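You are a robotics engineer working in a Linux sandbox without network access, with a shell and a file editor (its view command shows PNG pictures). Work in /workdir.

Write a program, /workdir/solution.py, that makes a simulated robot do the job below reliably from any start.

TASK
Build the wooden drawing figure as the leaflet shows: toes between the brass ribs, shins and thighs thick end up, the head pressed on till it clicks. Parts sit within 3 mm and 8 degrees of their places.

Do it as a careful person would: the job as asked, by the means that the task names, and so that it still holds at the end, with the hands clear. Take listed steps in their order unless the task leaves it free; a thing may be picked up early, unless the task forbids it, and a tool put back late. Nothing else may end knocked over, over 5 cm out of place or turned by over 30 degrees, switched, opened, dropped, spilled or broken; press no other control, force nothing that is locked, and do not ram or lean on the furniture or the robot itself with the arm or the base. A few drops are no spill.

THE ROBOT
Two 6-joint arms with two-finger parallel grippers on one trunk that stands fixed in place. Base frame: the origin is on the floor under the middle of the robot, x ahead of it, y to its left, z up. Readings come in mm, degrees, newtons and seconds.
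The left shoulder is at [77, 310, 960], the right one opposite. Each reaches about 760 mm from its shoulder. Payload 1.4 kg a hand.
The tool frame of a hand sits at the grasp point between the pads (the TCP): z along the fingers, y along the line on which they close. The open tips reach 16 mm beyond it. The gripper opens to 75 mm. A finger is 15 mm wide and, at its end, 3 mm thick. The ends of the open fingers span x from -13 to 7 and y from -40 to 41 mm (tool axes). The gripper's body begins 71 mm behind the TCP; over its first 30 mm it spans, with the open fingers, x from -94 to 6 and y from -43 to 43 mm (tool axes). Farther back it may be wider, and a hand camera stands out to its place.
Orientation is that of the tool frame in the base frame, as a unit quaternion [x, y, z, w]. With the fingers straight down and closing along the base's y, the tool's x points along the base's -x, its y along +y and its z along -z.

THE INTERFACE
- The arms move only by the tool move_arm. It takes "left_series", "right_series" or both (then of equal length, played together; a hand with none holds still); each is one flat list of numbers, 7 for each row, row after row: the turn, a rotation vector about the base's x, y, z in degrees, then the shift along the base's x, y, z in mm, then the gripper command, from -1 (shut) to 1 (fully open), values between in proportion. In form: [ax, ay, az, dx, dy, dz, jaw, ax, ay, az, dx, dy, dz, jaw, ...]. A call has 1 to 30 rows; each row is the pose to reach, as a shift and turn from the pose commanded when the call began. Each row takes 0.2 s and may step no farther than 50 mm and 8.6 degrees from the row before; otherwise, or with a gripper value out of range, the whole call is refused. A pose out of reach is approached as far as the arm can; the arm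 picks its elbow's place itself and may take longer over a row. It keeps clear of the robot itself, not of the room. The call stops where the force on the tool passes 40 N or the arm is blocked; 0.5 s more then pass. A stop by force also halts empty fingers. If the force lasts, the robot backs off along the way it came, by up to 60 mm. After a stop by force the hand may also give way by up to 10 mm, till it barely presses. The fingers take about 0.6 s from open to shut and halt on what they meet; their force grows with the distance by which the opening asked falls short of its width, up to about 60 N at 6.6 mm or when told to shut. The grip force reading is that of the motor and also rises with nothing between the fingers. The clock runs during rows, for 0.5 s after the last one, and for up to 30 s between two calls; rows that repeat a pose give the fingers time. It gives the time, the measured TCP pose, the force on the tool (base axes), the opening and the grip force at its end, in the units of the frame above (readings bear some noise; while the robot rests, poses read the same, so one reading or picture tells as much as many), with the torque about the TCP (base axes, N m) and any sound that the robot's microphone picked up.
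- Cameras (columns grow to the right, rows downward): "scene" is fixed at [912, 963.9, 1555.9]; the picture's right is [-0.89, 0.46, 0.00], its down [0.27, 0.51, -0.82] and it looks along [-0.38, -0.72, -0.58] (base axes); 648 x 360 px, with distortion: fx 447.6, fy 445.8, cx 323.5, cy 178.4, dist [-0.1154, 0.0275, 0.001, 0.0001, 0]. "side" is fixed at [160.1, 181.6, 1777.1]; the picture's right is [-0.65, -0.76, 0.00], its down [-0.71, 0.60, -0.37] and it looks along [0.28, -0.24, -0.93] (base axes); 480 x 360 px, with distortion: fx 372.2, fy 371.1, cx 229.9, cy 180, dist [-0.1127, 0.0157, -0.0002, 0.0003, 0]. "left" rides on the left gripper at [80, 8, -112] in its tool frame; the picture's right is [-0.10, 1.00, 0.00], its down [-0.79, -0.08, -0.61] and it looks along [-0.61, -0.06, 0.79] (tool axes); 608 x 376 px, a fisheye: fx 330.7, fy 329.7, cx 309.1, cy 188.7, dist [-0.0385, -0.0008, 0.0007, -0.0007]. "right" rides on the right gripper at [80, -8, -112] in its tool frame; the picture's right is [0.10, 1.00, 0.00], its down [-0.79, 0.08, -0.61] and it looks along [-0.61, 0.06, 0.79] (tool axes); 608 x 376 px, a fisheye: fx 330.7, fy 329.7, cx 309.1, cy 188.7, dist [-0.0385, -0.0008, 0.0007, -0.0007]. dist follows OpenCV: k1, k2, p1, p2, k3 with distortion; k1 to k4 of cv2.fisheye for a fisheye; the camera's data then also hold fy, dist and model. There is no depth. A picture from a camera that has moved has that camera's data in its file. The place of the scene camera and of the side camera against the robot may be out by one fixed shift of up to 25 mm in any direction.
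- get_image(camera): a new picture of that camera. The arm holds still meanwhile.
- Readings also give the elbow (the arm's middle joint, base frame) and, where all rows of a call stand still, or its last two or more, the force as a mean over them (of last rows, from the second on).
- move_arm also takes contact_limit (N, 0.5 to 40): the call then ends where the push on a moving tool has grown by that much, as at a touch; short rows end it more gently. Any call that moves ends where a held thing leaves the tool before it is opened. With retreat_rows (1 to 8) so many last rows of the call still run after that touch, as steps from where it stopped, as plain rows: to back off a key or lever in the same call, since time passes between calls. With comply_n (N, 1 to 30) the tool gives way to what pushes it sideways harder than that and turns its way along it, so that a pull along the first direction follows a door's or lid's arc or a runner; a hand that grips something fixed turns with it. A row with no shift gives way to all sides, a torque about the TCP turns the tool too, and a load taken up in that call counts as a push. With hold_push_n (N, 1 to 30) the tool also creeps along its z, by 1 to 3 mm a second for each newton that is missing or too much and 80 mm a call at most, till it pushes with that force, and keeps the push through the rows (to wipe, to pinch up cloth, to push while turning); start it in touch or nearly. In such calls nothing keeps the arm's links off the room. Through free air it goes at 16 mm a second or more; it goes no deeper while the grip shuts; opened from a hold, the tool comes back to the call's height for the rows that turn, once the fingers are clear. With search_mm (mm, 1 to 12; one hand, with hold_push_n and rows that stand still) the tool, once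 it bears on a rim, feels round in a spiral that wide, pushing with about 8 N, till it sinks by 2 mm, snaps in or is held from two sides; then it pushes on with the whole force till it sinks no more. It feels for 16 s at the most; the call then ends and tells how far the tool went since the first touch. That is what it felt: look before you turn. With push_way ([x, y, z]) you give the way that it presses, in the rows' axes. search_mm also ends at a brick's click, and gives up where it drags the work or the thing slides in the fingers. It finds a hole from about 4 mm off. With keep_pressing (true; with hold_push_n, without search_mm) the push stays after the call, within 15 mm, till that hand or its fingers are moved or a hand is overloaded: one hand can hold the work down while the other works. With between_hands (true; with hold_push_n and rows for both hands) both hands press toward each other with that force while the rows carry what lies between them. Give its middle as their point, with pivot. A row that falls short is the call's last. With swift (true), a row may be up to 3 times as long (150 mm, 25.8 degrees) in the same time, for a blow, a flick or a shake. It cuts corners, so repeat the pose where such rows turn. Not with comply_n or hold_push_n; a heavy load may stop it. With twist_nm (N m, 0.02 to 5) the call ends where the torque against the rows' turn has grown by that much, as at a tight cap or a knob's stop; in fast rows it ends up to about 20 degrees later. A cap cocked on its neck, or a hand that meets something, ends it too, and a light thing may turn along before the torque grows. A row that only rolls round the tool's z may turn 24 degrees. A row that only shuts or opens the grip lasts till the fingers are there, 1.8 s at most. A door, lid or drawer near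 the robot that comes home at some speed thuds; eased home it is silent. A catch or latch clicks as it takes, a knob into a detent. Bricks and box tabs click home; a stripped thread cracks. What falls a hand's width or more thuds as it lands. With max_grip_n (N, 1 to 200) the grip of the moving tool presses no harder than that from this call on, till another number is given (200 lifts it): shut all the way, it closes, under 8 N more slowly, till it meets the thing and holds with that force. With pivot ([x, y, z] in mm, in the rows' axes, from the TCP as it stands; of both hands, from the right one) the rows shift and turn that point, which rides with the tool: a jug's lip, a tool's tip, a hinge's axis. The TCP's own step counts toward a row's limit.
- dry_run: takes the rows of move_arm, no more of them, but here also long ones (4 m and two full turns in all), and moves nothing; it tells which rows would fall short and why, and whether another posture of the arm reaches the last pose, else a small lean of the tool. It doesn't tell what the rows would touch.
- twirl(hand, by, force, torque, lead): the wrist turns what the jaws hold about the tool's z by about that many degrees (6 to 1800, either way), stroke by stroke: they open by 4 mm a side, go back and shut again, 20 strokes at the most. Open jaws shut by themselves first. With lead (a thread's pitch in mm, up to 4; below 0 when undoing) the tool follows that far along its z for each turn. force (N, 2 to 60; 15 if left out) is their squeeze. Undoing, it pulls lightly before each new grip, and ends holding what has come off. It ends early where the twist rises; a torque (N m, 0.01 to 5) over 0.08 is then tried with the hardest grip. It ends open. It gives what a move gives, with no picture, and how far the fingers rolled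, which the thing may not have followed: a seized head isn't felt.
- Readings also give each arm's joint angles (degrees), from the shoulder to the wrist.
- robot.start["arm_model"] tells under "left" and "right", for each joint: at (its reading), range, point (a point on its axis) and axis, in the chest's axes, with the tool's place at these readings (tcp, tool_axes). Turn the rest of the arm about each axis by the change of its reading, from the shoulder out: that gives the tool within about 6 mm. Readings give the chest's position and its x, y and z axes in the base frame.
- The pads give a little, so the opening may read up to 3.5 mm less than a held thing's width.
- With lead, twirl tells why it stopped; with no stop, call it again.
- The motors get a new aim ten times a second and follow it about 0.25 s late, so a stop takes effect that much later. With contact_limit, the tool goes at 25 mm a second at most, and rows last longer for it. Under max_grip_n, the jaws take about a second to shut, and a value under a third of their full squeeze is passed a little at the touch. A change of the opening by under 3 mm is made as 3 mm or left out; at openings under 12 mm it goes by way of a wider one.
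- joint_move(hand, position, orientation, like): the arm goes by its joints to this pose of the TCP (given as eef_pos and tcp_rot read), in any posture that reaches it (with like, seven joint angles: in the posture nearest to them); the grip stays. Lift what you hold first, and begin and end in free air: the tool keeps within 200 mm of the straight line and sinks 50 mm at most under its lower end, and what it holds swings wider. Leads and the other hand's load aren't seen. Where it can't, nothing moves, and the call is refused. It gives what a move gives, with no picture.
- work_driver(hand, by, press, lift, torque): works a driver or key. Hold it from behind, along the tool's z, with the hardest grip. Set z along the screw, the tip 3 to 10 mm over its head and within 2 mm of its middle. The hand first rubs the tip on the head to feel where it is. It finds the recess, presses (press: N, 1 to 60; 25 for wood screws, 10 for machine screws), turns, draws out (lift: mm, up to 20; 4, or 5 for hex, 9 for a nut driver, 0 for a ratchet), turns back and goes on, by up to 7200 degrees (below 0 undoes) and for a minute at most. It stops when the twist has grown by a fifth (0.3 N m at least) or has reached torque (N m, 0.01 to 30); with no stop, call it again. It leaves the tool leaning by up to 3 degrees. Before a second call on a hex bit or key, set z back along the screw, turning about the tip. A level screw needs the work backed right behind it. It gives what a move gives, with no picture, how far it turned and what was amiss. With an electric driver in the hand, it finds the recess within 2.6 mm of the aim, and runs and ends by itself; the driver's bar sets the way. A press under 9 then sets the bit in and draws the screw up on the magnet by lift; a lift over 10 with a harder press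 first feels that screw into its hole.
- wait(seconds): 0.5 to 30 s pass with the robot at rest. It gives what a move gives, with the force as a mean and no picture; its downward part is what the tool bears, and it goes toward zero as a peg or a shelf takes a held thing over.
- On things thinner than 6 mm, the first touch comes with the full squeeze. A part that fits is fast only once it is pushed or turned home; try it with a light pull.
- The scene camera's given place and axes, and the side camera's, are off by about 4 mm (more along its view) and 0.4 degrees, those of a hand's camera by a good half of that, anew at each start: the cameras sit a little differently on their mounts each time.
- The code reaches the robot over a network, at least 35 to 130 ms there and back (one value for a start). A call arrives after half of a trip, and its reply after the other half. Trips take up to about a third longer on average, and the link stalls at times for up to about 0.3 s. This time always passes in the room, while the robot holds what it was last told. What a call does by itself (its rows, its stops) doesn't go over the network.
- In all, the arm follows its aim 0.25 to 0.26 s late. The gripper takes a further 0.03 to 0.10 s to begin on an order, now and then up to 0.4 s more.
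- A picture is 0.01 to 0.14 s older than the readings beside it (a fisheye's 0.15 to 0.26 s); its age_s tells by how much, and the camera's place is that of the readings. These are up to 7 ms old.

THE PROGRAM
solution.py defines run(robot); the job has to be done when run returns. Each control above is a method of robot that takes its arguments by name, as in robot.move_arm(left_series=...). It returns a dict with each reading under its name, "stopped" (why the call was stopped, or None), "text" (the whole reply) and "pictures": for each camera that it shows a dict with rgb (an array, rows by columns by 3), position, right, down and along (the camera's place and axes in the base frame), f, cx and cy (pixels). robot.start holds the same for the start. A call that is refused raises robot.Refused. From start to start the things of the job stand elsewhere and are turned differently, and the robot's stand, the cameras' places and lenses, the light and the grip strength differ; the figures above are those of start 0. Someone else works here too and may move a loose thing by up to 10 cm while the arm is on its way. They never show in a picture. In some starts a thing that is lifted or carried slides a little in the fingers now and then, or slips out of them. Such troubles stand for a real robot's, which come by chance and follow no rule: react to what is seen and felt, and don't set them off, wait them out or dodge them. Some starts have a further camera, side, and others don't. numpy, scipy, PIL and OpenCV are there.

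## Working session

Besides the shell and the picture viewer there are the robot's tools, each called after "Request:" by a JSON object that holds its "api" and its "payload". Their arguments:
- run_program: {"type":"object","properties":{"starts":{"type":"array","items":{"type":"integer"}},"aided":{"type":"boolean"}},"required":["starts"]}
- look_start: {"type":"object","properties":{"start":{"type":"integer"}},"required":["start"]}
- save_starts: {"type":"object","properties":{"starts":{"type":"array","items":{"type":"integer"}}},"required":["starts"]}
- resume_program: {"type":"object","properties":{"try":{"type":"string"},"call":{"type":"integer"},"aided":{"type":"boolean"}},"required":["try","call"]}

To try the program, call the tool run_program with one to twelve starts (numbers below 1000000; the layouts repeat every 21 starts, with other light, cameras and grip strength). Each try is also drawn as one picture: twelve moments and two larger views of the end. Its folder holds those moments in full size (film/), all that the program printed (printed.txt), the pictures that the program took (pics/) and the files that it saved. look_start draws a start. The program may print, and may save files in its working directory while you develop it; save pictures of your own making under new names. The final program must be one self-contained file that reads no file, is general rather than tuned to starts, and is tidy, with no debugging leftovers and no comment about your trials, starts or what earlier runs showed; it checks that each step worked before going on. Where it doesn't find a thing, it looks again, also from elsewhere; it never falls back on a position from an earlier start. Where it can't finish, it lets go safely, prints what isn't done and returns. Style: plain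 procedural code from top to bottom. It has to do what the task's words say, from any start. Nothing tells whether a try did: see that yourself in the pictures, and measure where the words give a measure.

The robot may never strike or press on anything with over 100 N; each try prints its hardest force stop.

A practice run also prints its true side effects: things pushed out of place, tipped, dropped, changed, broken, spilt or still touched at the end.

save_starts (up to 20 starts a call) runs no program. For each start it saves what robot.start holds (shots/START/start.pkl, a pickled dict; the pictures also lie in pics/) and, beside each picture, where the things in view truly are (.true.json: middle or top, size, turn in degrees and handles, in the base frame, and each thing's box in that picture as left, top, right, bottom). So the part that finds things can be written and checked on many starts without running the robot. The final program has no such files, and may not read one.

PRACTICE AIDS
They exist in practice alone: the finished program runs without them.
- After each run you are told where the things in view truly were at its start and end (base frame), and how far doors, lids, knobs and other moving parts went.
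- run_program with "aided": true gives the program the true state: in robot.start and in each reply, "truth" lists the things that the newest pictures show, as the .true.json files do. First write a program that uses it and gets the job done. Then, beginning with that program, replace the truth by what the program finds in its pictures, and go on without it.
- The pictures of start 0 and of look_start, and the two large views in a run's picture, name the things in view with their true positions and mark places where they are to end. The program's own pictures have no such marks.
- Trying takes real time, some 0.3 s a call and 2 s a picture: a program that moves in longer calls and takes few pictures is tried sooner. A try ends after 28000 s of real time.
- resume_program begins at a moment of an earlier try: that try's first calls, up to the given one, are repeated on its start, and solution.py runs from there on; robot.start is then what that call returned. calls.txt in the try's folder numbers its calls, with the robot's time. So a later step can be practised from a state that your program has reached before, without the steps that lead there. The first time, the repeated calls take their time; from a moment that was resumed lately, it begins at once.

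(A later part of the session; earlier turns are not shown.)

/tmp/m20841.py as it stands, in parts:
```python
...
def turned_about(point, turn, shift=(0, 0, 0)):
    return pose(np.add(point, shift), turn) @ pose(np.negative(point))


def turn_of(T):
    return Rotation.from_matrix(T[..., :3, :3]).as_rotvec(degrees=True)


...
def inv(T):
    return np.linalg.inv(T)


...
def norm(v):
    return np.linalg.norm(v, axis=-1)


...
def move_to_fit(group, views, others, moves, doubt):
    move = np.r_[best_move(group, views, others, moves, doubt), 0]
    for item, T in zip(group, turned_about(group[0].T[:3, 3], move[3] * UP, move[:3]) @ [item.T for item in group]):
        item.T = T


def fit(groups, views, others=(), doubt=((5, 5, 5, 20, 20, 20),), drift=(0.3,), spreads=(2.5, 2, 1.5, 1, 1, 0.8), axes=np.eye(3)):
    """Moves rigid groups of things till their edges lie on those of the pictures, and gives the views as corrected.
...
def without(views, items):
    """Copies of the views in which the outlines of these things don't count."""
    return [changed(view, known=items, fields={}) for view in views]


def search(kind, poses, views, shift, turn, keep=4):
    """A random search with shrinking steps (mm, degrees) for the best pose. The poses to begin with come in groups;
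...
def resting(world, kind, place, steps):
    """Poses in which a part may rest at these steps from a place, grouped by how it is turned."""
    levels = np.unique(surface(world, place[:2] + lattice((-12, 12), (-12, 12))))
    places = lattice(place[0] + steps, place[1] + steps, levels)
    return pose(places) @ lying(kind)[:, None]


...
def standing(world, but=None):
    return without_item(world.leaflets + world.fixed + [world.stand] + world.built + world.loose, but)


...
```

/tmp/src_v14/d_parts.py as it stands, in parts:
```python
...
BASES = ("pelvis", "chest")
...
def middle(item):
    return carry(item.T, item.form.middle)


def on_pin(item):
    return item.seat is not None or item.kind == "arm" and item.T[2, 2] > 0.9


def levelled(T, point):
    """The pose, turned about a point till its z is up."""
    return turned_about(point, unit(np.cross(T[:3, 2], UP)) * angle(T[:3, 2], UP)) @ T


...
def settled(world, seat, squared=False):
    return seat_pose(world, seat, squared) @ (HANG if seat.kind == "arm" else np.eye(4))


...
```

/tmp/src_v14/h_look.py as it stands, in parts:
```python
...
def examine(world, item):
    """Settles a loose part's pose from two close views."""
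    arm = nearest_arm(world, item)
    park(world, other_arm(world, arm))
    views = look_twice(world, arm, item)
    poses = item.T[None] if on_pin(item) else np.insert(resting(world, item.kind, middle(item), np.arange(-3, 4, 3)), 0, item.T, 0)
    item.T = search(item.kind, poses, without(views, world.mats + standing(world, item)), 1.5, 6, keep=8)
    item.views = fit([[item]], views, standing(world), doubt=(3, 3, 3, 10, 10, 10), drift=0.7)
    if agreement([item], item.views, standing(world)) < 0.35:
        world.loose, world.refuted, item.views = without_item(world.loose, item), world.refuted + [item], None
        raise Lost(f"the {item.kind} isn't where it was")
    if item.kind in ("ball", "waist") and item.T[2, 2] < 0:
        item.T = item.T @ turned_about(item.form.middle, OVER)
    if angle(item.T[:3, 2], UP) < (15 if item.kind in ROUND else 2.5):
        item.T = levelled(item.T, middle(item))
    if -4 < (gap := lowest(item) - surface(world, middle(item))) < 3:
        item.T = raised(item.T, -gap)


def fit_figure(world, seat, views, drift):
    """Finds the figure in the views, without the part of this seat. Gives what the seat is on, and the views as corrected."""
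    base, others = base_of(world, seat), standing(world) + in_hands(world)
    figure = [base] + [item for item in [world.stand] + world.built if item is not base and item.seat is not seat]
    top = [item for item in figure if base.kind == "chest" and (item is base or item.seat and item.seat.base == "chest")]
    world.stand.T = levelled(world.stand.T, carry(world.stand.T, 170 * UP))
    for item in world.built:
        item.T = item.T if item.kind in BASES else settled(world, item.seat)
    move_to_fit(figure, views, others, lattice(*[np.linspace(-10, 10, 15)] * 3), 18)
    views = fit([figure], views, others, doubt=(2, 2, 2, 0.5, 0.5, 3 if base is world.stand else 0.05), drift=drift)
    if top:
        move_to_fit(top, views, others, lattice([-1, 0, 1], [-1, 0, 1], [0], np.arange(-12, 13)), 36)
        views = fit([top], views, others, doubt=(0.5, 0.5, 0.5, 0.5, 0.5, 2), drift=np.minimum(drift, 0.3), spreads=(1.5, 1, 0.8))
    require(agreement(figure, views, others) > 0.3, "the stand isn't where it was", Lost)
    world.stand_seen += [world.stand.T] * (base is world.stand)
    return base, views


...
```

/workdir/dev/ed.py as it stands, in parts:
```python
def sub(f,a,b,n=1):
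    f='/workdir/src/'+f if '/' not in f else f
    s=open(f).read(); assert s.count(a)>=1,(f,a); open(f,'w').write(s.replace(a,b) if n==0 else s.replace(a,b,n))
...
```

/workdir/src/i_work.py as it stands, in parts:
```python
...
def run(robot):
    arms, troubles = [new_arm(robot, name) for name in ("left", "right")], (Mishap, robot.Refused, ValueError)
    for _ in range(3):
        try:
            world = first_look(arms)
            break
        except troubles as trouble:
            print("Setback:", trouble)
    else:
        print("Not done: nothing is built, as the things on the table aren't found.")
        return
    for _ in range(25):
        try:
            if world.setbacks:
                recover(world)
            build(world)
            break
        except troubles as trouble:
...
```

```bash
cd /workdir; cat src/d_parts.py; cat dev/fb.py dev/fb2.py dev/rep.py dev/drift.py dev/ed.py
```

```text
# ---------------------------------------------------------------- the kit's shapes; origins at the bottom of the bore, z along it

def bores(*heights, radius=2.8, xs=(0,)):
    return [(x, z, radius) for z in heights for x in xs]


def limb(*rings):
    """A round piece whose rings (z, x of the middle, radii) need not share an axis."""
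    return np.vstack([lathe((z, *radii), at=(x, 0, 0), sides=12) for z, x, *radii in rings])


FORMS = {
    "foot": shape([lathe((0, 9), (11.8, 8.5), (15.5, 7.1)),
                   np.vstack([box((-8, 8), [-4], (0, 12.8)), box((-8.8, 8.8), [-27], (0, 8.8)), box((-4.9, 4.9), [-36.3], (0, 5.3))])],
                  bores(0, 15.5)),
    "shin": shape([lathe((0, 5.8), (15, 7.5), (30.6, 8.7), (41, 8.0))], bores(0, 41)),
    "ball": shape([bead(9, 12.8)], bores(0, 12.8), step=1.5),
    "thigh": shape([lathe((0, 7.8), (20, 11.1), (39, 13.2), (54, 11.7))], bores(0, 54)),
    "pelvis": shape([lathe((0, 28.5, 13), (6.7, 31.3, 14.8), (17.7, 29.2, 13.2), (27.6, 21.3, 9.1), sides=24), pin(0, 2.4, 27, 102)],
                    bores(0, xs=(-18, 18))),
    "waist": shape([bead(13, 16)], bores(0, 16, radius=3.8)),
    "chest": shape([lathe((0, 17.2, 10.6), (16.8, 25.8, 14.8), (29, 28, 16.2), (40.7, 26.8, 15.4), (48.2, 15.3, 8.6), sides=24),
                    lathe((48, 6.1), (58, 6.1)), box((-45.2, 45.2), (-6.4, 6.4), (25.1, 29.7)),
                    pin(-41, 2.4, 29, 46.8), pin(41, 2.4, 29, 46.8)], bores(0, 58, radius=3.6)),
    "arm": shape([bead(10.8, 14.7), limb((10.5, 14.8, 4.9), (4.6, 14.9, 8.4), (-8.5, 17.6, 8.1), (-45, 25.2, 5.8)),
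                  bead(6, 10, at=(25.4, 0, -55)), limb((-54, 25.4, 5.5), (-60, 25.5, 6.6), (-82.3, 26.5, 3.8)),
                  limb((-82, 26.5, 3), (-95, 26.6, 3.2, 7), (-103, 26.3, 1.2, 3.1))], bores(14.7, radius=3.6)),
    "head": shape([lathe((0, 7.2), (5, 10.4), (12, 12.5), (20, 13.4), (27, 12.2), (32, 10.2), (36, 4))], bores(0, radius=3.8)),
    "stand": shape([lathe((0, 64.8), (14.7, 64.8), (17.5, 62.3), sides=48)]
                   + [lathe((17, 1.6), (172, 1.6), (175, 0.4), at=(x, 0, 0), sides=6) for x in (-18, 18)]
                   + [box((x - 1, x + 1), (-29, -16), (17, 20)) for x in (-28.8, -6.6, 6.6, 28.8)], step=3),
    "holder": shape([box((-7.7, 7.7), (-7.7, 7.7), (0, 109)), box((-24, 24), (-7.2, 7.2), (108.4, 117))], step=3),
    "mat": shape([box((-125, 125), (-110, 110), (0, 9))], step=6),
    "leaflet": shape([box((-92, 92), (-210, 210), (0, 0.5)),
                      np.vstack([box((-92, -89), (-210, 210), [0]), box((58, 61), (-210, 210), [269])])]
                     + [np.vstack([box((-89, 81), (y - 1.5, y + 1.5), [2]), box([22], (y - 1.5, y + 1.5), [202])])
                        for y in (-125, 125)], step=8),
}
HANG = spin("y", 4)  # how an arm leans on a pin
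ON_RACK = [spin("z", yaw) @ pose((20, 0, 117)) @ HANG for yaw in (0, 180)]
RACKS = ("holder", "half rack", "rack")  # with no, one and two arms on it
FORMS |= {RACKS[n]: shape(FORMS["holder"].pieces + [carry(T, piece) for T in ON_RACK[:n] for piece in FORMS["arm"].pieces], step=3)
          for n in (1, 2)}
FORMS["ribs"] = shape(FORMS["stand"].pieces[3:])
ROUND = ("shin", "ball", "thigh", "waist", "head")
UPRIGHT, OVER = (0, 0, 0), (180, 0, 0)
RESTS = {"foot": [UPRIGHT, (0, 90, 0), (0, -90, 0), (0, 42, 0), (0, -42, 0), (25, 0, 0), (-25, 0, 0)],
         "shin": [UPRIGHT, (86, 0, 0), OVER], "ball": [UPRIGHT, (90, 0, 0)], "thigh": [UPRIGHT, (83, 0, 0), OVER],
         "pelvis": [UPRIGHT, (97, 0, 0)], "waist": [UPRIGHT, (45, 0, 0), (90, 0, 0)], "chest": [UPRIGHT, (88, 0, 0)],
         "arm": [(90, 0, 0), (-90, 0, 0)], "head": [UPRIGHT, (86, 0, 0)], **{kind: [UPRIGHT] for kind in RACKS}}


def seats(kind, base, height, top, *places):
    """A step of the leaflet: the part, what it goes on, its poses there, and how far the rod or pin stands above them."""
    return [SimpleNamespace(kind=kind, base=base, T=raised(T, height), lift=top - height) for T in places or [np.eye(4)]]


RODS, SHOULDERS = pose([(-18, 0, 0), (18, 0, 0)]), spin("z", [0, 180]) @ pose((41, 0, 0))
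STEPS = [seats("foot", "stand", 17.5, 175, *RODS), seats("shin", "stand", 33, 175, *RODS), seats("ball", "stand", 74, 175, *RODS),
         seats("thigh", "stand", 86.8, 175, *RODS), seats("ball", "stand", 140.8, 175, *RODS), seats("pelvis", "stand", 153.6, 175),
         seats("waist", "pelvis", 27.6, 102), seats("chest", "pelvis", 43.6, 102), seats("arm", "chest", 29.7, 46.8, *SHOULDERS),
         seats("head", "chest", 58, 58)]
HOVER, RISE, SLACK = 14, 40, 12  # mm: above a rod's tip, above a hold, and between the open fingers and a part
KIT = [seat.kind for step in STEPS for seat in step]
BASES = ("pelvis", "chest")


def thing(kind, T):
    return SimpleNamespace(kind=kind, form=FORMS[kind], T=T, margin=0.3, views=None, seat=None, lay=None, rise=RISE,
                           moves=0, checked=False, nudges=0, askew=False)


def middle(item):
    return carry(item.T, item.form.middle)


def on_pin(item):
    return item.seat is not None or item.kind == "arm" and item.T[2, 2] > 0.9


def levelled(T, point):
    """The pose, turned about a point till its z is up."""
    return turned_about(point, unit(np.cross(T[:3, 2], UP)) * angle(T[:3, 2], UP)) @ T


def straightened(item, hand):
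    """The hand's pose once the part in it stands straight on its pin."""
    return levelled(item.T, carry(item.T, 7 * UP)) @ inv(item.T) @ hand


def base_of(world, seat):
    return next(item for item in [world.stand] + world.built if item.kind == seat.base)


def facing(world):
    return heading_of(np.mean(world.stand_seen, 0))


def twist(world, item):
    """By how many degrees a part is turned against the stand; half turns don't count."""
    return (heading_of(item.T) - facing(world) + 90) % 180 - 90


def seat_pose(world, seat, squared=False):
    """The pose of a part in its seat: facing as the stand does, straight below the tip of what it goes on.
    squared: once that faces so, too."""
    base = base_of(world, seat)
    tip = carry(base.T @ spin("z", -twist(world, base) * squared) @ seat.T, seat.lift * UP)
    return pose(tip - seat.lift * UP, (facing(world) + heading_of(seat.T)) * UP)


def settled(world, seat, squared=False):
    return seat_pose(world, seat, squared) @ (HANG if seat.kind == "arm" else np.eye(4))


def open_seats(world):
    """The empty seats of the first step that isn't done."""
    empty = [[seat for seat in step if all(item.seat is not seat for item in world.built)] for step in STEPS]
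    return next(filter(None, empty), [])


def in_hands(world):
    return [arm.held for arm in world.arms if arm.held]


def without_item(items, item):
    return [other for other in items if other is not item]
import sys; sys.path[:0]=['dev']
from rep import *
m=build(); globals().update({k:v for k,v in vars(m).items() if not k.startswith('__')})
m.examined=lambda w,i:i
def show(p): return p and (p.item.kind,p.arm.name,round(p.cost,1),p.grip.width,p.start[:3,3].round(),p.start[:3,2].round(2),p.end[:3,3].round(),p.end[:3,2].round(2))
w=snapshot(m,'047_start82',660); it=[i for i in w.loose if i.kind=='ball'][0]; seat=open_seats(w)[0]
for sb in (0,3):
  w.setbacks=sb
  for name,w2 in [('all',w),('alone',changed(w,loose=[it])),('noleaf',changed(w,leaflets=[])),('nothing',changed(w,loose=[it],leaflets=[],built=[]))]+[('no '+o.kind,changed(w,loose=without_item(w.loose,o))) for o in w.loose if o.kind in('pelvis','head')]:
    print(sb,name,show(plan_move(w2,it,None,0)))
for arm in w.arms:
    H=it.T@SAME['ball']@np.array([g.T for g in usable_grips('ball')])[:,None]; H=H.reshape(-1,4,4); H=H[H[:,2,2]<0]
    for up in (40,25,0):
        f=freedom(arm,joints_for(arm,raised(H,up))); k=np.argsort(-f)[:1]; print(arm.name,up,(f>2).sum(),(f>0).sum(),f[k],H[k,:3,2], 'steepest',H[f>2][:,2,2].min() if (f>2).any() else None)
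pel=[o for o in w.loose if o.kind=='pelvis'][0]; print(show(plan_move(w,pel,None,0)))
import sys; sys.path[:0]=['dev']
from rep import *
m=build(); globals().update({k:v for k,v in vars(m).items() if not k.startswith('__')})
for run,n in (('047_start82',660),('040_start19',710)):
    w=snapshot(m,run,n if '82' in run else 704 if os.path.exists('runs/040_start19/w0704.pkl') else int([f for f in sorted(glob.glob('runs/040_start19/w*')) if int(f[-8:-4])>699][0][-8:-4])); it=[i for i in w.loose if i.kind=='ball'][0]; arm=w.arms[0]
    it.T=levelled(it.T,middle(it)); print(run,it.T[:3,3],w.table,arm.base[:3,3],arm.offsets,w.setbacks); w.setbacks=0
    grips=usable_grips('ball'); H=it.T@SAME['ball']@np.array([g.T for g in grips])[:,None]
    gi=np.repeat(np.arange(len(grips)),H.shape[1]); H=H.reshape(-1,4,4); ok=H[:,2,2]<-0.3; H,gi=H[ok],gi[ok]
    f=np.min([freedom(arm,joints_for(arm,raised(H,u))) for u in (0,40)],0); S=hand_solids(H,30)+[(CAMERA,H@arm.mount)]
    b1=bottoms(S[:2])-w.table; b2=bottoms(S[2:])-w.table; q=joints_for(arm,H)
    sel=np.flatnonzero((b1>-1)&(b2>0)&(H[:,2,2]>-0.62)); print(len(sel),it.T.round(3),arm.base.round(3),arm.mount.round(2)); 
    for k in sel[np.argsort(-f[sel])][:10]: print(round(f[k],1),b1[k].round(1),b2[k].round(1),H[k,:3,2],grips[gi[k]].at,grips[gi[k]].cost,q[k].round(),room(changed(w,loose=[]),arm,q[k][None],30,[w.stand]).round(1))
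import sys,pickle,os,glob,json,time,importlib
import numpy as np, cv2
os.chdir('/workdir'); sys.path[:0]=['/workdir','/workdir/dev']
np.set_printoptions(precision=2,suppress=True,linewidth=200)
from mont import mont
from tab import truth
def build(files=None):
    import types
    src=''.join(open(f).read() for f in (files or sorted(glob.glob('src/*.py'))))
    path=f'/tmp/m{os.getpid()}.py'; open(path,'w').write(src); m=types.ModuleType('m'); sys.modules['m']=m; exec(compile(src,path,'exec'),m.__dict__); return m
class Done(BaseException): pass
class Replay:
    class Refused(Exception): pass
    def __init__(s,run):
        s.dir=glob.glob(f'runs/{run}')[0]; s.log=pickle.load(open(s.dir+'/log.pkl','rb')); s.start=s.log[0][2]; s.i=0
        s.pics=sorted([f for f in glob.glob(s.dir+'/pics/*.png') if not os.path.basename(f).startswith('000')],key=lambda f:int(os.path.basename(f).split('_')[0])); s.np=0
    def __getattr__(s,name):
        if name.startswith('__'): raise AttributeError
        def call(**k):
            s.i+=1
            if s.i>=len(s.log) or s.log[s.i][0]!=name: raise Done(f'{s.i} {name}')
            r=s.log[s.i][2]
            if isinstance(r,str): raise s.Refused(r)
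            if name=='get_image':
                c=k['camera']; f=s.pics[s.np]; s.np+=1
                if c not in f: raise Done(f'{s.i} camera')
                r={**r,'pictures':{c:{**r['pictures'][c],'rgb':np.ascontiguousarray(cv2.imread(f)[...,::-1])}}}
            return r
        return call
def overlay(m,v,items,X,half,size=300):
    z=m.unit(X-v.T[:3,3]); x=m.unit(np.cross(z,m.UP)); y=np.cross(z,x); g=np.linspace(-half,half,size)
    im=cv2.remap(np.ascontiguousarray(v.rgb[...,::-1]),m.project(v,X+g[None,:,None]*x+g[:,None,None]*y).astype(np.float32),None,cv2.INTER_CUBIC)
    for form,T in items:
        P=m.outline(form,T,v)[0]; rim=np.ones(len(P)); D=P-v.T[:3,3]; D=D/(D@z)[:,None]*m.norm(X-v.T[:3,3])
        for a,b,r in zip(D@x,D@y,rim):
            if abs(a)<half and abs(b)<half: cv2.circle(im,(int(round((a/half+1)/2*(size-1)*4)),int(round((b/half+1)/2*(size-1)*4))),3,(255,0,255) if r else (255,255,0),-1,cv2.LINE_AA,2)
    return im
def top(m,v,z=730,res=1.,box=(200,900,-650,720)):
    X,Y=np.meshgrid(np.arange(box[1],box[0],-res),np.arange(box[3],box[2],-res),indexing='ij'); uv=m.project(v,np.dstack([X,Y,np.full_like(X,z)])).astype(np.float32)
    return cv2.remap(np.ascontiguousarray(v.rgb[...,::-1]),uv,None,cv2.INTER_LINEAR),cv2.remap(m.open_pixels(v),uv,None,cv2.INTER_NEAREST)
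def load(m,s):
    arms,views,P=pickle.load(open(f'dev/cal{s}.pkl','rb'))
    for v in views: v.tones=m.tones(v.rgb); v.edges=m.edge_field(v.tones); v.free=m.open_pixels(v); v.fields={}; v.known=[]; v.other_hand=[]; v.arm.view=v
    return arms,views,P
KIND={'figure stand':'stand','large waist ball':'waist','small joint ball':'ball','wooden arm':'arm','wooden chest':'chest','wooden foot':'foot','wooden pelvis':'pelvis','wooden shin':'shin','wooden thigh':'thigh'}
def true_things(m,s):
    out=[]
    for t in truth(s):
        k=KIND[t['name']]; f=m.FORMS[k]; T=m.pose(t['centre'])@m.spin('z',t['yaw'])@m.pose(-(f.corners.min(0)+f.corners.max(0))/2); it=m.thing(k,T); it.tilt=t['tilt']; it.c=np.array(t['centre']); it.yaw=t['yaw']; out.append(it)
    return out

def draw(m,v,items,k=1):
    im=cv2.resize(np.ascontiguousarray(v.rgb[...,::-1]),None,fx=k,fy=k,interpolation=cv2.INTER_CUBIC)
    for it in items:
        for p in m.outline_of([it],v,[])[1]: cv2.circle(im,tuple(int(round(c*4)) for c in (p+.5)*k-.5),2,(255,0,255),-1,cv2.LINE_AA,2)
    return np.ascontiguousarray(im[::-1,::-1])
def box_middle(m,it): return m.carry(it.T,(it.form.corners.min(0)+it.form.corners.max(0))/2)
def loaddet(m,s):
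    arms,views,w,C=pickle.load(open(f'dev/det{s}.pkl','rb'))
    for v in views: v.tones=m.tones(v.rgb); v.edges=m.edge_field(v.tones); v.fields={}; v.known=[]; v.other_hand=[]; v.arm.view=v
    for it in C+w.mats+w.leaflets+[w.stand]: it.form=m.FORMS[it.kind]; it.margin=0.3
    TT=[x for x in true_things(m,s)]
    A=[(x.c[:2],box_middle(m,it)[:2]) for it in C for x in TT if x.kind==it.kind and x.kind in('thigh','shin','chest','pelvis','waist') and it.score>15 and m.norm((box_middle(m,it)-x.c)[:2])<40]
    M=cv2.estimateAffinePartial2D(*map(np.array,zip(*A)))[0]
    for x in TT:
        c=np.r_[M@np.r_[x.c[:2],1],x.c[2]-730+w.table]; x.T=m.turned_about(x.c,(0,0,np.degrees(np.arctan2(M[1,0],M[0,0]))),c-x.c)@x.T; x.c0=x.c; x.c=c
    return arms,views,w,C,TT
def offline_world(m,s):
    arms,views,w,C,TT=loaddet(m,s); w.arms=arms; w.stand_seen=[w.stand.T]; w.built=[]; w.loose=[]; w.fixed=[]; w.vacated=[]; w.marks=pickle.load(open(f"dev/marks{s}.pkl","rb"))
    for k in sorted(set(m.KIT)-{'arm'}): w.loose+=[c for c in C if c.kind==k][:m.KIT.count(k)]
    rack=[c for c in C if c.kind=='rack'][0]; w.fixed=[m.thing('holder',rack.T)]; w.loose+=[m.thing('arm',rack.T@T) for T in m.ON_RACK]
    for it in w.loose:
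        x=min(TT,key=lambda x:m.norm(x.c-box_middle(m,it)))
        if x.kind==it.kind and x.tilt in(0,180): it.T=x.T; it.T[2,3]=m.surface(w,it.T[:2,3]) if it.kind!='foot' else it.T[2,3]
        elif it.kind!='arm':
            P=m.carry(it.T,it.form.corners); it.T=m.raised(it.T,(m.surface(w,P)-P[:,2]).max())
    for a in arms: a.read=m.for_side(a,m.HOME); a.held=None
    return w,views

def snapshot(m,run,n):
    d=glob.glob(f'runs/{run}')[0]; w=pickle.load(open(f'{d}/w{n:04d}.pkl','rb'))
    for it in w.mats + w.leaflets + w.fixed + [w.stand] + w.built + w.loose + w.refuted + [a.held for a in w.arms if a.held]: it.form = m.FORMS[it.kind]
    for it in w.built + w.loose: it.seat = it.seat and m.STEPS[it.seat[0]][it.seat[1]]
    if not hasattr(w,'stand_seen'): w.stand_seen=[w.stand.T]
    w.marks = np.float32(w.marks); return w
def views_between(m,run,w,a,b):
    R=Replay(run); out=[]; k=0
    for i,(name,kw,r) in enumerate(R.log):
        if name=='get_image':
            if a<=i<=b:
                arm=w.arms[kw['camera']=='right']; arm.robot=R; keep=(arm.read,arm.width); R.i,R.np=i-2,k; out.append(m.photograph(arm)); out[-1].call=i; arm.read,arm.width=keep
            k+=1
    return out
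import sys; sys.path[:0]=['dev']
from rep import *
m=build(); globals().update({k:v for k,v in vars(m).items() if not k.startswith('__')})
def row(run,n):
    w=snapshot(m,run,n); B={i.kind:i for i in w.built if i.kind in BASES}
    if 'chest' not in B: return
    s=levelled(w.stand.T,carry(w.stand.T,170*UP))
    print(run,n,'stand',s[:3,3].round(1),'pelvis',(B['pelvis'].T-s)[:3,3].round(1),np.degrees(B['pelvis'].T[:2,2]).round(1),'chest',(B['chest'].T-s)[:3,3].round(1),np.degrees(B['chest'].T[:2,2]).round(1))
for f in sorted(glob.glob('runs/047_start87/w*.pkl')):
    if 900<int(f[-8:-4])<1600: row('047_start87',int(f[-8:-4]))
for d in sorted(glob.glob('runs/04[567]*')):
    fs=sorted(glob.glob(d+'/w*.pkl'))
    if fs: row(d[5:],int(fs[-1][-8:-4]))
def sub(f,a,b,n=1):
    f='/workdir/src/'+f if '/' not in f else f
    s=open(f).read(); assert s.count(a)>=1,(f,a); open(f,'w').write(s.replace(a,b) if n==0 else s.replace(a,b,n))
def between(f,a,b,new):
    f='/workdir/src/'+f if '/' not in f else f
    s=open(f).read(); i=s.index(a); j=s.index(b,i+1) if b else len(s); open(f,'w').write(s[:i]+new+s[j:])
```

```bash
cd /workdir; python3 dev/drift.py; ls runs/047_start87 | grep -v '^w[0-9]' ; cat src/e_fit.py | sed -n 60,162p
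```

```text
047_start87 922 stand [477.9 -24.  726.2] pelvis [ -1.5   0.7 155.2] [0.1 0.4] chest [ -1.3   1.4 198.8] [0. 0.]
047_start87 930 stand [478.3 -24.9 726.3] pelvis [ -1.4   0.7 155.2] [-0.1  0.4] chest [ -2.5   1.6 198.5] [-0.3 -0.6]
047_start87 977 stand [478.8 -24.3 727.2] pelvis [ -1.6   0.7 155.2] [0.4 0.3] chest [ -1.4   1.  198.8] [-0.7 -0.2]
047_start87 986 stand [476.9 -23.5 725.7] pelvis [ -1.7   0.6 155.3] [1.1 0.6] chest [ -1.2   1.5 199. ] [ 0.6 -0.5]
047_start87 1035 stand [477.9 -25.3 726. ] pelvis [ -1.7   0.5 155.3] [1.1 0.9] chest [ -1.3   1.5 199.1] [0.7 0.5]
047_start87 1044 stand [477.  -24.8 725.6] pelvis [ -1.8   0.6 155.3] [1.3 0.8] chest [ -0.5   1.9 199.2] [-0.2 -0.1]
047_start87 1216 stand [470.5 -28.3 726.4] pelvis [ -2.6   0.3 155.4] [4.5 1.8] chest [  5.5   5.2 197.8] [0.3 0.3]
047_start87 1230 stand [469.9 -28.9 727.9] pelvis [ -2.6   0.3 155.4] [4.7 2. ] chest [  6.1   5.7 197.5] [0.5 0.5]
047_start87 1235 stand [469.9 -28.9 727.9] pelvis [ -2.6   0.3 155.4] [4.7 2. ] chest [  6.1   5.7 197.5] [0.5 0.5]
047_start87 1353 stand [476.2 -23.9 725.3] pelvis [ -2.5   0.3 155.4] [4.1 1.8] chest [  5.9   5.6 197.6] [-0.1  0.3]
047_start87 1402 stand [469.2 -29.3 728.6] pelvis [ -2.7   0.2 155.4] [4.9 2.2] chest [  6.5   5.9 198. ] [-0.   0.2]
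047_start87 1410 stand [469.4 -31.2 727.1] pelvis [ -2.8   0.2 155.4] [5.2 2.5] chest [  6.9   6.2 198. ] [0.  0.5]
047_start87 1500 stand [478.  -25.6 727.5] pelvis [ -2.7   0.2 155.4] [5.  2.1] chest [  7.7   7.  198.1] [-0.1  0.2]
047_start87 1588 stand [476.6 -24.4 727.3] pelvis [ -2.7   0.3 155.4] [5.  1.7] chest [  6.9   5.7 198.4] [-0.8 -0.5]
045_start63 1218 stand [472.5 -84.4 720.8] pelvis [  0.6   0.2 154.8] [1.1 0.5] chest [  2.2   2.4 198.4] [-0.2 -0.9]
045_start68 1073 stand [449.3 -58.5 726.7] pelvis [  0.5   0.9 152.9] [ 0.  -0.5] chest [ -2.4  -0.6 197.9] [ 0.3 -0.1]
045_start70 1451 stand [538.9 -19.8 724. ] pelvis [ -0.4   0.5 152.5] [ 1.4 -0.8] chest [  1.5   1.3 195.9] [-0.5 -1.2]
045_start72 2592 stand [460.2 -98.8 722.2] pelvis [ -0.5  -0.3 153.9] [0.2 0.1] chest [ -0.4   0.3 198.5] [-0.2  0.1]
045_start73 1170 stand [509.8 -60.4 722.7] pelvis [ -0.3  -0.1 153.9] [0.1 0.4] chest [ -1.3   0.3 197.4] [-0.8  1.5]
045_start77 1197 stand [469.7  18.6 721.7] pelvis [  0.6  -0.1 153.3] [ 0.1 -0.2] chest [  0.   -1.  196.9] [-0.4  0.5]
046_start65 1360 stand [ 519.2 -103.6  728.4] pelvis [ -0.2   0.1 154.8] [0.6 0.5] chest [ -0.4   1.9 197.4] [ 0.4 -0.1]
046_start66 1277 stand [474.  -19.7 728.6] pelvis [  0.7  -0.3 154.1] [-0.8  1. ] chest [  1.8   0.7 197.6] [-1.  -0.3]
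046_start69 1098 stand [ 464.5 -129.1  725.9] pelvis [ -0.1   1.9 154. ] [-0.1 -1.3] chest [ -0.6   1.5 198. ] [ 0.5 -0.9]
046_start75 1150 stand [466.3 -28.2 720.4] pelvis [ -0.6   0.  155.1] [1.  0.3] chest [ -1.9   0.  199. ] [-0.3  0.2]
046_start78 1409 stand [492.7 -50.1 721.4] pelvis [  1.4   0.8 154. ] [-0.6 -1. ] chest [ -0.1   2.6 198.1] [-0.4 -2.5]
046_start93 1071 stand [462.7 -99.  723.1] pelvis [  0.4   0.3 153.6] [-1.1  0.2] chest [ -1.2  -0.2 197.6] [-0.9  0.2]
047_start71 1344 stand [ 470.  -109.8  721.5] pelvis [  1.2  -0.2 154.6] [-3.1  1.1] chest [ -1.1   2.3 198.9] [-0.2 -0.9]
047_start80 1054 stand [463.6   8.9 726.7] pelvis [  0.3   0.  152.1] [ 0.1 -0.3] chest [ -1.1  -0.1 197. ] [ 0.2 -0.4]
047_start83 1227 stand [500.9  25.7 721.5] pelvis [  1.    2.1 154.3] [-0.9 -1.4] chest [ -0.6   0.3 198.5] [-0.5 -0.3]
047_start86 1238 stand [ 518.8 -108.8  726.3] pelvis [  0.3  -0.8 154.8] [1.  2.2] chest [ -0.7  -0.1 198.2] [ 0.5 -0.5]
047_start87 2282 stand [474.4 -24.1 726.5] pelvis [ -2.7   0.3 155.4] [5.1 1.7] chest [  3.3   2.5 198.6] [-0.1 -1.3]
047_start99 1097 stand [492.2 -49.5 720.8] pelvis [ -1.6   0.5 155.6] [1.6 0.5] chest [  0.1   2.9 198.5] [ 0.7 -0.6]
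calls.txt
film
film.png
h0115_foot.pkl
h0134_foot.pkl
h0228_foot.pkl
h0243_foot.pkl
h0287_shin.pkl
h0303_shin.pkl
h0345_shin.pkl
h0360_shin.pkl
h0415_ball.pkl
h0430_ball.pkl
h0473_ball.pkl
h0487_ball.pkl
h0527_thigh.pkl
h0542_thigh.pkl
h0586_thigh.pkl
h0601_thigh.pkl
h0646_ball.pkl
h0662_ball.pkl
h0701_ball.pkl
h0716_ball.pkl
h0796_pelvis.pkl
h0818_pelvis.pkl
h0854_waist.pkl
h0869_waist.pkl
h0904_chest.pkl
h0919_chest.pkl
h0961_arm.pkl
h0975_arm.pkl
h1018_arm.pkl
h1033_arm.pkl
h1067_head.pkl
h1083_head.pkl
h1096_head.pkl
h1111_head.pkl
h1136_head.pkl
h1152_head.pkl
h1171_head.pkl
h1186_head.pkl
h1199_head.pkl
h1212_head.pkl
h1228_head.pkl
h1383_head.pkl
h1399_head.pkl
log.pkl
pics
printed.txt
solution.py
trace.txt
v0089_find_stand_stand.jpg
v0095_examine_foot.jpg
v0099_reach_for_foot.jpg
v0115_fit_hold_foot.jpg
v0134_fit_hold_foot.jpg
v0149_find_seated_foot.jpg
v0155_find_seated_foot.jpg
v0159_reach_for_foot.jpg
v0176_find_seated_foot.jpg
v0184_examine_foot.jpg
v0188_reach_for_foot.jpg
v0205_examine_foot.jpg
v0211_reach_for_foot.jpg
v0228_fit_hold_foot.jpg
v0243_fit_hold_foot.jpg
v0256_find_seated_foot.jpg
v0263_examine_shin.jpg
v0270_reach_for_shin.jpg
v0287_fit_hold_shin.jpg
v0303_fit_hold_shin.jpg
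v0317_find_seated_shin.jpg
v0324_examine_shin.jpg
v0329_reach_for_shin.jpg
v0345_fit_hold_shin.jpg
v0360_fit_hold_shin.jpg
v0375_find_seated_shin.jpg
v0383_examine_ball.jpg
v0390_reach_for_ball.jpg
v0415_fit_hold_ball.jpg
v0430_fit_hold_ball.jpg
v0443_find_seated_ball.jpg
v0450_examine_ball.jpg
v0456_reach_for_ball.jpg
v0473_fit_hold_ball.jpg
v0487_fit_hold_ball.jpg
v0499_find_seated_ball.jpg
v0507_examine_thigh.jpg
v0511_reach_for_thigh.jpg
v0527_fit_hold_thigh.jpg
v0542_fit_hold_thigh.jpg
v0555_find_seated_thigh.jpg
v0563_examine_thigh.jpg
v0569_reach_for_thigh.jpg
v0586_fit_hold_thigh.jpg
v0601_fit_hold_thigh.jpg
v0615_find_seated_thigh.jpg
v0622_examine_ball.jpg
v0628_reach_for_ball.jpg
v0646_fit_hold_ball.jpg
v0662_fit_hold_ball.jpg
v0672_find_seated_ball.jpg
v0679_examine_ball.jpg
v0684_reach_for_ball.jpg
v0701_fit_hold_ball.jpg
v0716_fit_hold_ball.jpg
v0726_find_seated_ball.jpg
v0732_examine_head.jpg
v0736_reach_for_head.jpg
v0754_examine_head.jpg
v0760_examine_waist.jpg
v0766_examine_chest.jpg
v0772_examine_pelvis.jpg
v0777_reach_for_pelvis.jpg
v0796_fit_hold_pelvis.jpg
v0818_fit_hold_pelvis.jpg
v0830_find_seated_pelvis.jpg
v0836_reach_for_waist.jpg
v0854_fit_hold_waist.jpg
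v0869_fit_hold_waist.jpg
v0880_find_seated_waist.jpg
v0887_reach_for_chest.jpg
v0904_fit_hold_chest.jpg
v0919_fit_hold_chest.jpg
v0931_find_seated_chest.jpg
v0937_examine_arm.jpg
v0942_reach_for_arm.jpg
v0961_fit_hold_arm.jpg
v0975_fit_hold_arm.jpg
v0987_find_seated_arm.jpg
v0993_examine_arm.jpg
v0998_reach_for_arm.jpg
v1018_fit_hold_arm.jpg
v1033_fit_hold_arm.jpg
v1045_find_seated_arm.jpg
v1049_reach_for_head.jpg
v1067_fit_hold_head.jpg
v1083_fit_hold_head.jpg
v1096_fit_hold_head.jpg
v1111_fit_hold_head.jpg
v1136_fit_hold_head.jpg
v1152_fit_hold_head.jpg
v1171_fit_hold_head.jpg
v1186_fit_hold_head.jpg
v1199_fit_figure_chest.jpg
v1199_fit_hold_head.jpg
v1212_fit_hold_head.jpg
v1228_fit_hold_head.jpg
v1242_examine_head.jpg
v1354_find_stand_stand.jpg
v1360_examine_head.jpg
v1365_reach_for_head.jpg
v1383_fit_hold_head.jpg
v1399_fit_hold_head.jpg
v1411_find_seated_head.jpg
v1419_fit_figure_chest.jpg
v1501_find_stand_stand.jpg
v1508_find_seated_arm.jpg
v1515_find_seated_arm.jpg
v1515_fit_figure_chest.jpg
v1589_find_stand_stand.jpg
v1596_find_seated_arm.jpg
v1596_fit_figure_chest.jpg
v1602_find_seated_arm.jpg
v1602_fit_figure_chest.jpg
v1606_reach_for_arm.jpg
v1621_find_seated_arm.jpg
v1627_examine_arm.jpg
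v1697_find_stand_stand.jpg
v1703_examine_arm.jpg
v1782_find_stand_stand.jpg
v1792_examine_arm.jpg
v1868_find_stand_stand.jpg
v1874_examine_arm.jpg
v1952_find_stand_stand.jpg
v1958_examine_arm.jpg
v2035_find_stand_stand.jpg
v2041_examine_arm.jpg
v2114_find_stand_stand.jpg
v2121_examine_arm.jpg
v2195_find_stand_stand.jpg
v2203_examine_arm.jpg
v2283_find_stand_stand.jpg
v2289_examine_arm.jpg
        for k, group in enumerate(groups):
            for v, view in enumerate(views, len(groups)):
                points, pixels, normals, rates, weights = edge_rates(group, view, others)
                if len(points) > 4:
                    offsets, trust = nearest_edges(view, pixels, normals, spread)
                    rates = np.c_[rates, -rates[:, :3], -np.radians(np.cross(points - view.T[:3, 3], rates[:, :3]))]
                    own = np.r_[6 * k:6 * k + 6, 6 * v:6 * v + 6]
                    normal[np.ix_(own, own)] += rates.T * (weights * trust) @ rates
                    pull[own] += rates.T * (weights * trust) @ offsets
        change = np.linalg.solve(normal, pull)
        x += change
        for group, step in zip(groups, change.reshape(-1, 6)):
            move = turned_about(middle(group[0]), step[3:], step[:3])
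            for item in group:
                item.T = move @ item.T
        for view, step in zip(views, change.reshape(-1, 6)[len(groups):]):
            view.T, view.hand = turned_about(view.T[:3, 3], step[3:], step[:3]) @ np.array([view.T, view.hand])
    return views


def agreement(group, views, others):
    """How well the views bear out a group's outline, from 0 to 1."""
    matched, length = 0, 10
    for view in views:
        _, pixels, normals, lengths = outline_of(group, view, others)
        matched += np.max([edge_match(view.edges, pixels + k * normals, normals) for k in (-1, 0, 1)], 0) @ lengths
        length += lengths.sum()
    return matched / length


LOOKS = (spin("z", 137.508 * np.arange(200)) @ spin("y", np.degrees(np.arccos(np.linspace(-0.995, 0.995, 200)))))[:, :3, 2]


@cache
def silhouettes(kind):
    """For each direction of view: evenly spread samples of the outline, as points, directions and the length that each stands for."""
    form, rows = FORMS[kind], []
    count = int(np.clip(form.radius, 20, 64))
    for look in LOOKS:
        chosen = edges_seen(form, form.middle + 400 * look)
        way = np.cumsum(norm(np.cross(form.along[chosen], look)))
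        chosen = chosen[np.searchsorted(way, (np.arange(count) + 0.5) / count * way[-1])]
        rows.append(np.c_[form.points[chosen], unit(form.along[chosen]) * way[-1] / count])
    return np.float32(rows)


def clues(view, blur):
    """For each pixel, in thousandths: its edge, blurred, whether it counts, and its brightness."""
    if blur not in view.fields:
        counts = view.free.copy()
        for item in view.other_hand:
            for piece in item.form.pieces:
                cv2.fillConvexPoly(counts, cv2.convexHull(np.int32(project(view, carry(item.T, piece)))), 0)
        for item in view.known:
            _, pixels, normals, lengths = outline(item.form, item.T, view)
            half = normals[:, ::-1] * (1, -1) * lengths[:, None] / 2
            cv2.polylines(counts, np.int32(np.stack([pixels - half, pixels + half], 1) + 0.5), False, 0, 2)
        edges = blurred(view.edges * counts[..., None], blur) * (1 + 0.64 * blur ** 2) ** 0.5
        view.fields[blur] = np.int16(1000 * np.dstack([edges, counts, view.tones[..., 0]]))
    return view.fields[blur]


def evidence(kind, poses, views, blur):
    """For each pose: the length of outline, in pixels, that the views confirm, less a price for each pixel that they should.
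    Dark bores add to it."""
    total, form, undo = 0, FORMS[kind], inv(poses)
    for view in views:
        eyes, local = carry(undo, view.T[:3, 3]), np.float32(inv(view.T) @ poses)
        rows = silhouettes(kind)[((eyes - form.middle) @ LOOKS.T).argmax(1)]
        points = rows[..., :3] @ np.swapaxes(local[:, :3, :3], 1, 2) + local[:, None, :3, 3]
        pixels = through_lens(view, points)
        dx, dy = np.moveaxis(through_lens(view, points + rows[..., 3:] @ np.swapaxes(local[:, :3, :3], 1, 2)) - pixels, -1, 0)
        a, b, counts, _ = np.moveaxis(sample(clues(view, blur), pixels) * np.float32(0.001), -1, 0)
        length = np.hypot(dx, dy) + 1e-6
        total = total + ((a * (dy * dy - dx * dx) - 2 * b * dx * dy) / length - 0.2 * counts * length).sum(1)
        for x, z, radius in form.holes:
            facing = np.maximum(unit(eyes - (x, 0, z))[:, 2] * (1 if z else -1) - 0.2, 0)
            mouth = lathe((z, 0), (z, radius + 2.2), at=(x, 0, 0), sides=5)[4:]
            around = sample(clues(view, blur), through_lens(view, carry(local, mouth))) / 1000
            darker = np.clip((around[:, 1:, 3].mean(1) - around[:, 1:, 3].std(1) - around[:, 0, 3]) / 0.15, -1, 1)
            total += 4 * radius * view.f[0] / norm(eyes) * facing * darker * around[..., 2].min(1)
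    return total


def without(views, items):
    """Copies of the views in which the outlines of these things don't count."""
    return [changed(view, known=items, fields={}) for view in views]


def search(kind, poses, views, shift, turn, keep=4):
    """A random search with shrinking steps (mm, degrees) for the best pose. The poses to begin with come in groups;
    the best of a few groups are tried."""
    def moved(steps):
        return turned_about(carry(poses, FORMS[kind].middle), steps[..., 3:], steps[..., :3]) @ poses

    dice, poses = np.random.default_rng(0), poses.reshape(len(poses), -1, 4, 4)
    scores = evidence(kind, poses.reshape(-1, 4, 4), views, 2).reshape(len(poses), -1)
    poses = poses[np.arange(len(poses)), scores.argmax(1)][np.argsort(-scores.max(1))[:keep]]
    for size, blur in ((1, 2), (0.8, 2), (0.6, 1.3), (0.5, 1.3), (0.4, 1.3), (0.3, 0.8), (0.2, 0.8), (0.15, 0.8)):
        steps = size * dice.normal(size=(48, len(poses), 6)) * np.r_[np.broadcast_to(shift, 3), np.broadcast_to(turn, 3)]
        scores = evidence(kind, moved(steps).reshape(-1, 4, 4), views, blur).reshape(48, -1)
        poses = moved(np.take_along_axis(steps, np.argsort(-scores, 0)[:5, :, None], 0).mean(0))
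    return poses[evidence(kind, poses, views, 0.8).argmax()]
```

```bash
cd /workdir; python3 - <<'E'
import sys; sys.path[:0]=['dev']
from ed import *
sub('h_look.py','''    poses = item.T[None] if on_pin(item) else np.insert(resting(world, item.kind, middle(item), np.arange(-3, 4, 3)), 0, item.T, 0)
    item.T = search(item.kind, poses, without(views, world.mats + standing(world, item)), 1.5, 6, keep=8)
    item.views = fit([[item]], views, standing(world), doubt=(3, 3, 3, 10, 10, 10), drift=0.7)
''','''    for _ in range(3):
        expected = middle(item)
        poses = item.T[None] if on_pin(item) else np.insert(resting(world, item.kind, expected, np.arange(-3, 4, 3)), 0, item.T, 0)
        item.T = search(item.kind, poses, without(views, world.mats + standing(world, item)), 1.5, 6, keep=8)
        item.views = fit([[item]], views, standing(world), doubt=(3, 3, 3, 10, 10, 10), drift=0.7)
        if norm(middle(item) - expected) < 3:
            break
''')
sub('h_look.py','''        item.T = item.T if item.kind in BASES else settled(world, item.seat)
    move_to_fit(figure''','''        item.T = half_settled(world, item) if item.kind in BASES else settled(world, item.seat)
    move_to_fit(figure''')
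sub('d_parts.py','''def open_seats(world):''','''def half_settled(world, item):
    """A seated part's pose, halfway back to where it should be, so that errors don't add up from fit to fit. Its twist stays."""
    tilt = turn_of(levelled(item.T, item.T[:3, 3]) @ inv(item.T))
    return turned_about(item.T[:3, 3], tilt / 2, (settled(world, item.seat) - item.T)[:3, 3] / 2) @ item.T


def open_seats(world):''')
E
grep -nE "PRINT|!!|examine|head" runs/047_start87/trace.txt | sed -n 1,40p | cut -c1-220; ls runs/047_start87/w07*; python3 dev/fb2.py
```

```text
8:  89   STOCK 28 [476.9 -23.7 725.3] -23 [('arm', 484, -306, 0), ('arm', 468, -372, 0), ('ball', 565, 119, 10), ('ball', 302, 19, 10), ('ball', 273, 185, 10), ('ball', 284, -59, 9), ('chest', 321, -333, 48), ('foot', 41
10:  95   examine foot conf 0.70 [408.5 200.5 736.5] tilt 0.9 hd 27.3 [69, 68]
39: 137    !! None heard: thud
64: 184   examine foot conf 0.59 [496.  358.6 726.7] tilt 1.2 hd -158.3 [66, 47]
78: 205   examine foot conf 0.69 [428.6 132.6 736. ] tilt 1.5 hd -36.0 [72, 63]
111: 263   examine shin conf 0.66 [351.7 178.4 736.2] tilt 0.7 hd -0.6 [69, 60]
143: 324   examine shin conf 0.69 [422.9 296.1 735.9] tilt 0.2 hd -13.4 [69, 66]
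178: 383   examine ball conf 0.55 [564.2 119.4 726.6] tilt 1.9 hd -4.6 [53, 54]
218: 450   examine ball conf 0.53 [301.1  20.  726.7] tilt 2.0 hd 1.8 [53, 51]
250: 507   examine thigh conf 0.69 [492.5 175.6 735.5] tilt 0.4 hd 3.4 [69, 66]
282: 563   examine thigh conf 0.69 [337.9 252.6 735.8] tilt 0.9 hd 6.7 [68, 67]
315: 622   examine ball conf 0.63 [271.3 185.5 727.4] tilt 2.7 hd 4.2 [67, 52]
345: 679   examine ball conf 0.52 [284.7 -59.1 726.5] tilt 2.5 hd 10.4 [48, 52]
374: 732   examine head conf 0.63 [ 496.9 -199.4  748.9] tilt 89.1 hd 124.4 [76, 51]
375: 732  take head right pitch 43>43 w 26.8 stop 0 cost 9.7 REST [291.8 -98.5 745.3]
376: 736   reach_for head conf 0.63 [ 496.6 -199.6  748.1] tilt 89.1 hd 124.2 [63]
388: 754   examine head conf 0.52 [276.6 -81.3 740.5] tilt 92.7 hd 11.1 [54, 49]
389: 760   examine waist conf 0.74 [ 399.6 -363.4  734.5] tilt 2.3 hd -25.4 [78, 65]
390: 766   examine chest conf 0.60 [ 321.8 -331.7  735.4] tilt 0.3 hd 146.6 [60, 59]
391: 772   examine pelvis conf 0.67 [ 368.1 -264.2  735.1] tilt 0.5 hd 10.5 [67, 65]
485: 937   examine arm conf 0.57 [ 480.7 -319.3  852. ] tilt 3.9 hd 75.8 [52, 61]
516: 993   examine arm conf 0.55 [ 471.7 -358.3  850.9] tilt 3.8 hd -103.1 [57, 53]
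547:1045 == advance head 1
548:1045  take head right pitch -27>66 w 26.8 stop 0 cost 1.0 seat [ 469.1  -28.7 1006.9]
549:1049   reach_for head conf 0.65 [276.4 -81.  739.4] tilt 92.7 hd 12.0 [65]
558:1067   fit_hold head conf 0.48 [475.3 -25.3 992.8] tilt 0.4 hd 125.1 [44, 45, 48]
559:1067   fit_hold head conf 0.51 [476.2 -25.4 993.1] tilt 3.7 hd 124.9 [46, 48, 51]
568:1083   fit_hold head conf 0.44 [475.4 -23.8 984.5] tilt 1.8 hd 126.1 [38, 46, 43]
569:1083   fit_hold head conf 0.45 [475.5 -24.3 984.5] tilt 3.6 hd 125.1 [38, 47, 44]
575:1096   fit_hold head conf 0.43 [476.  -23.6 986.6] tilt 6.1 hd 126.6 [35, 44, 46]
576:1096   fit_hold head conf 0.43 [476.3 -23.5 986.5] tilt 6.1 hd 126.8 [34, 45, 46]
579:1098    !! stopped in row 14 (right hand): the arm was blocked; the commanded pose is now the measured one stopped in row 14 (right hand): the arm was blocked; the commanded pose is now the measured one
582:1111   fit_hold head conf 0.52 [475.8 -25.  998.1] tilt 9.1 hd 126.5 [46, 56, 50]
600:1136   fit_hold head conf 0.51 [475.2 -21.  986.9] tilt 3.2 hd 128.2 [37, 57, 58]
609:1152   fit_hold head conf 0.47 [474.6 -23.3 984.1] tilt 2.7 hd 124.7 [40, 50, 47]
621:1171   fit_hold head conf 0.50 [476.7 -22.3 984.8] tilt 1.7 hd 121.3 [40, 55, 50]
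622:1171   fit_hold head conf 0.50 [476.4 -21.  985.1] tilt 8.0 hd 127.1 [39, 56, 52]
625:1173    !! stopped in row 14 (right hand): the arm was blocked; the commanded pose is now the measured one stopped in row 14 (right hand): the arm was blocked; the commanded pose is now the measured one
628:1186   fit_hold head conf 0.42 [474.7 -24.7 996.3] tilt 3.7 hd 124.9 [27, 46, 52]
629:1186   fit_hold head conf 0.38 [474.5 -24.7 996.2] tilt 2.4 hd 127.6 [21, 44, 52]
runs/047_start87/w0718.pkl
runs/047_start87/w0725.pkl
runs/047_start87/w0746.pkl
047_start82 [724.75 101.03 721.04] 721.0363666840424 [ 51.17 302.21 953.2 ] [-0.04  0.31  0.02 -2.31 -0.53  2.06] 1
0 [[  1.     0.06  -0.   724.75]
 [ -0.06   1.     0.   101.03]
 [  0.    -0.     1.   721.04]
 [  0.     0.     0.     1.  ]] [[  1.     0.    -0.02  51.17]
 [ -0.     1.    -0.   302.21]
 [  0.02   0.     1.   953.2 ]
 [  0.     0.     0.     1.  ]] [[  -0.1    -0.78   -0.61   81.5 ]
 [   1.     -0.08   -0.06    5.76]
 [  -0.     -0.62    0.79 -109.61]
 [   0.      0.      0.      1.  ]]
040_start19 [724.37  96.6  721.83] 722.0641573831576 [ 50.43 300.79 954.55] [-0.05  0.46  0.09 -2.45 -0.56  1.81] 1
48 [[  0.99  -0.1    0.   724.37]
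 [  0.1    0.99  -0.    96.6 ]
 [ -0.     0.     1.   721.83]
 [  0.     0.     0.     1.  ]] [[  1.     0.    -0.02  50.43]
 [ -0.     1.    -0.   300.79]
 [  0.02   0.     1.   954.55]
 [  0.     0.     0.     1.  ]] [[  -0.09   -0.79   -0.61   76.37]
 [   1.     -0.07   -0.06    7.51]
 [  -0.     -0.61    0.79 -109.97]
 [   0.      0.      0.      1.  ]]
5.0 0.2 3.7 [ 0.74 -0.33 -0.59] (1.2, 0, 12.5) 1.0 [-15.  87.  32.   8.   7.   5.] [2.2]
5.0 0.2 3.7 [ 0.74 -0.33 -0.59] (1.2, 0, 12.5) 1.0 [-15.  87.  32.   8.   7.   5.] [2.2]
4.8 0.2 3.7 [ 0.8  -0.13 -0.59] (1.2, 0, 12.5) 1.0 [-18.  87.  32.   9.  -7.  -6.] [2.2]
4.8 0.2 3.7 [ 0.8  -0.13 -0.59] (1.2, 0, 12.5) 1.0 [-18.  87.  32.   9.  -7.  -6.] [2.2]
-99.0 0.2 3.7 [-0.48  0.65 -0.59] (1.2, 0, 12.5) 1.0 [ -22.   nan   nan   nan  -25. -159.] [nan]
-99.0 0.2 3.7 [-0.29  0.76 -0.59] (1.2, 0, 12.5) 1.0 [ -24.   nan   nan   nan  -35. -149.] [nan]
-99.0 0.2 3.7 [-0.8  -0.08 -0.59] (1.2, 0, 12.5) 1.0 [-14.  nan  nan  nan  16. 168.] [nan]
-99.0 0.2 3.7 [-0.8   0.13 -0.59] (1.2, 0, 12.5) 1.0 [-16.  nan  nan  nan   6. 176.] [nan]
-99.0 0.2 3.7 [ 0.13  0.8  -0.59] (1.2, 0, 12.5) 1.0 [ -26.   nan   nan   nan  -50. -117.] [nan]
-99.0 0.2 3.7 [-0.08  0.8  -0.59] (1.2, 0, 12.5) 1.0 [ -25.   nan   nan   nan  -43. -135.] [nan]
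```

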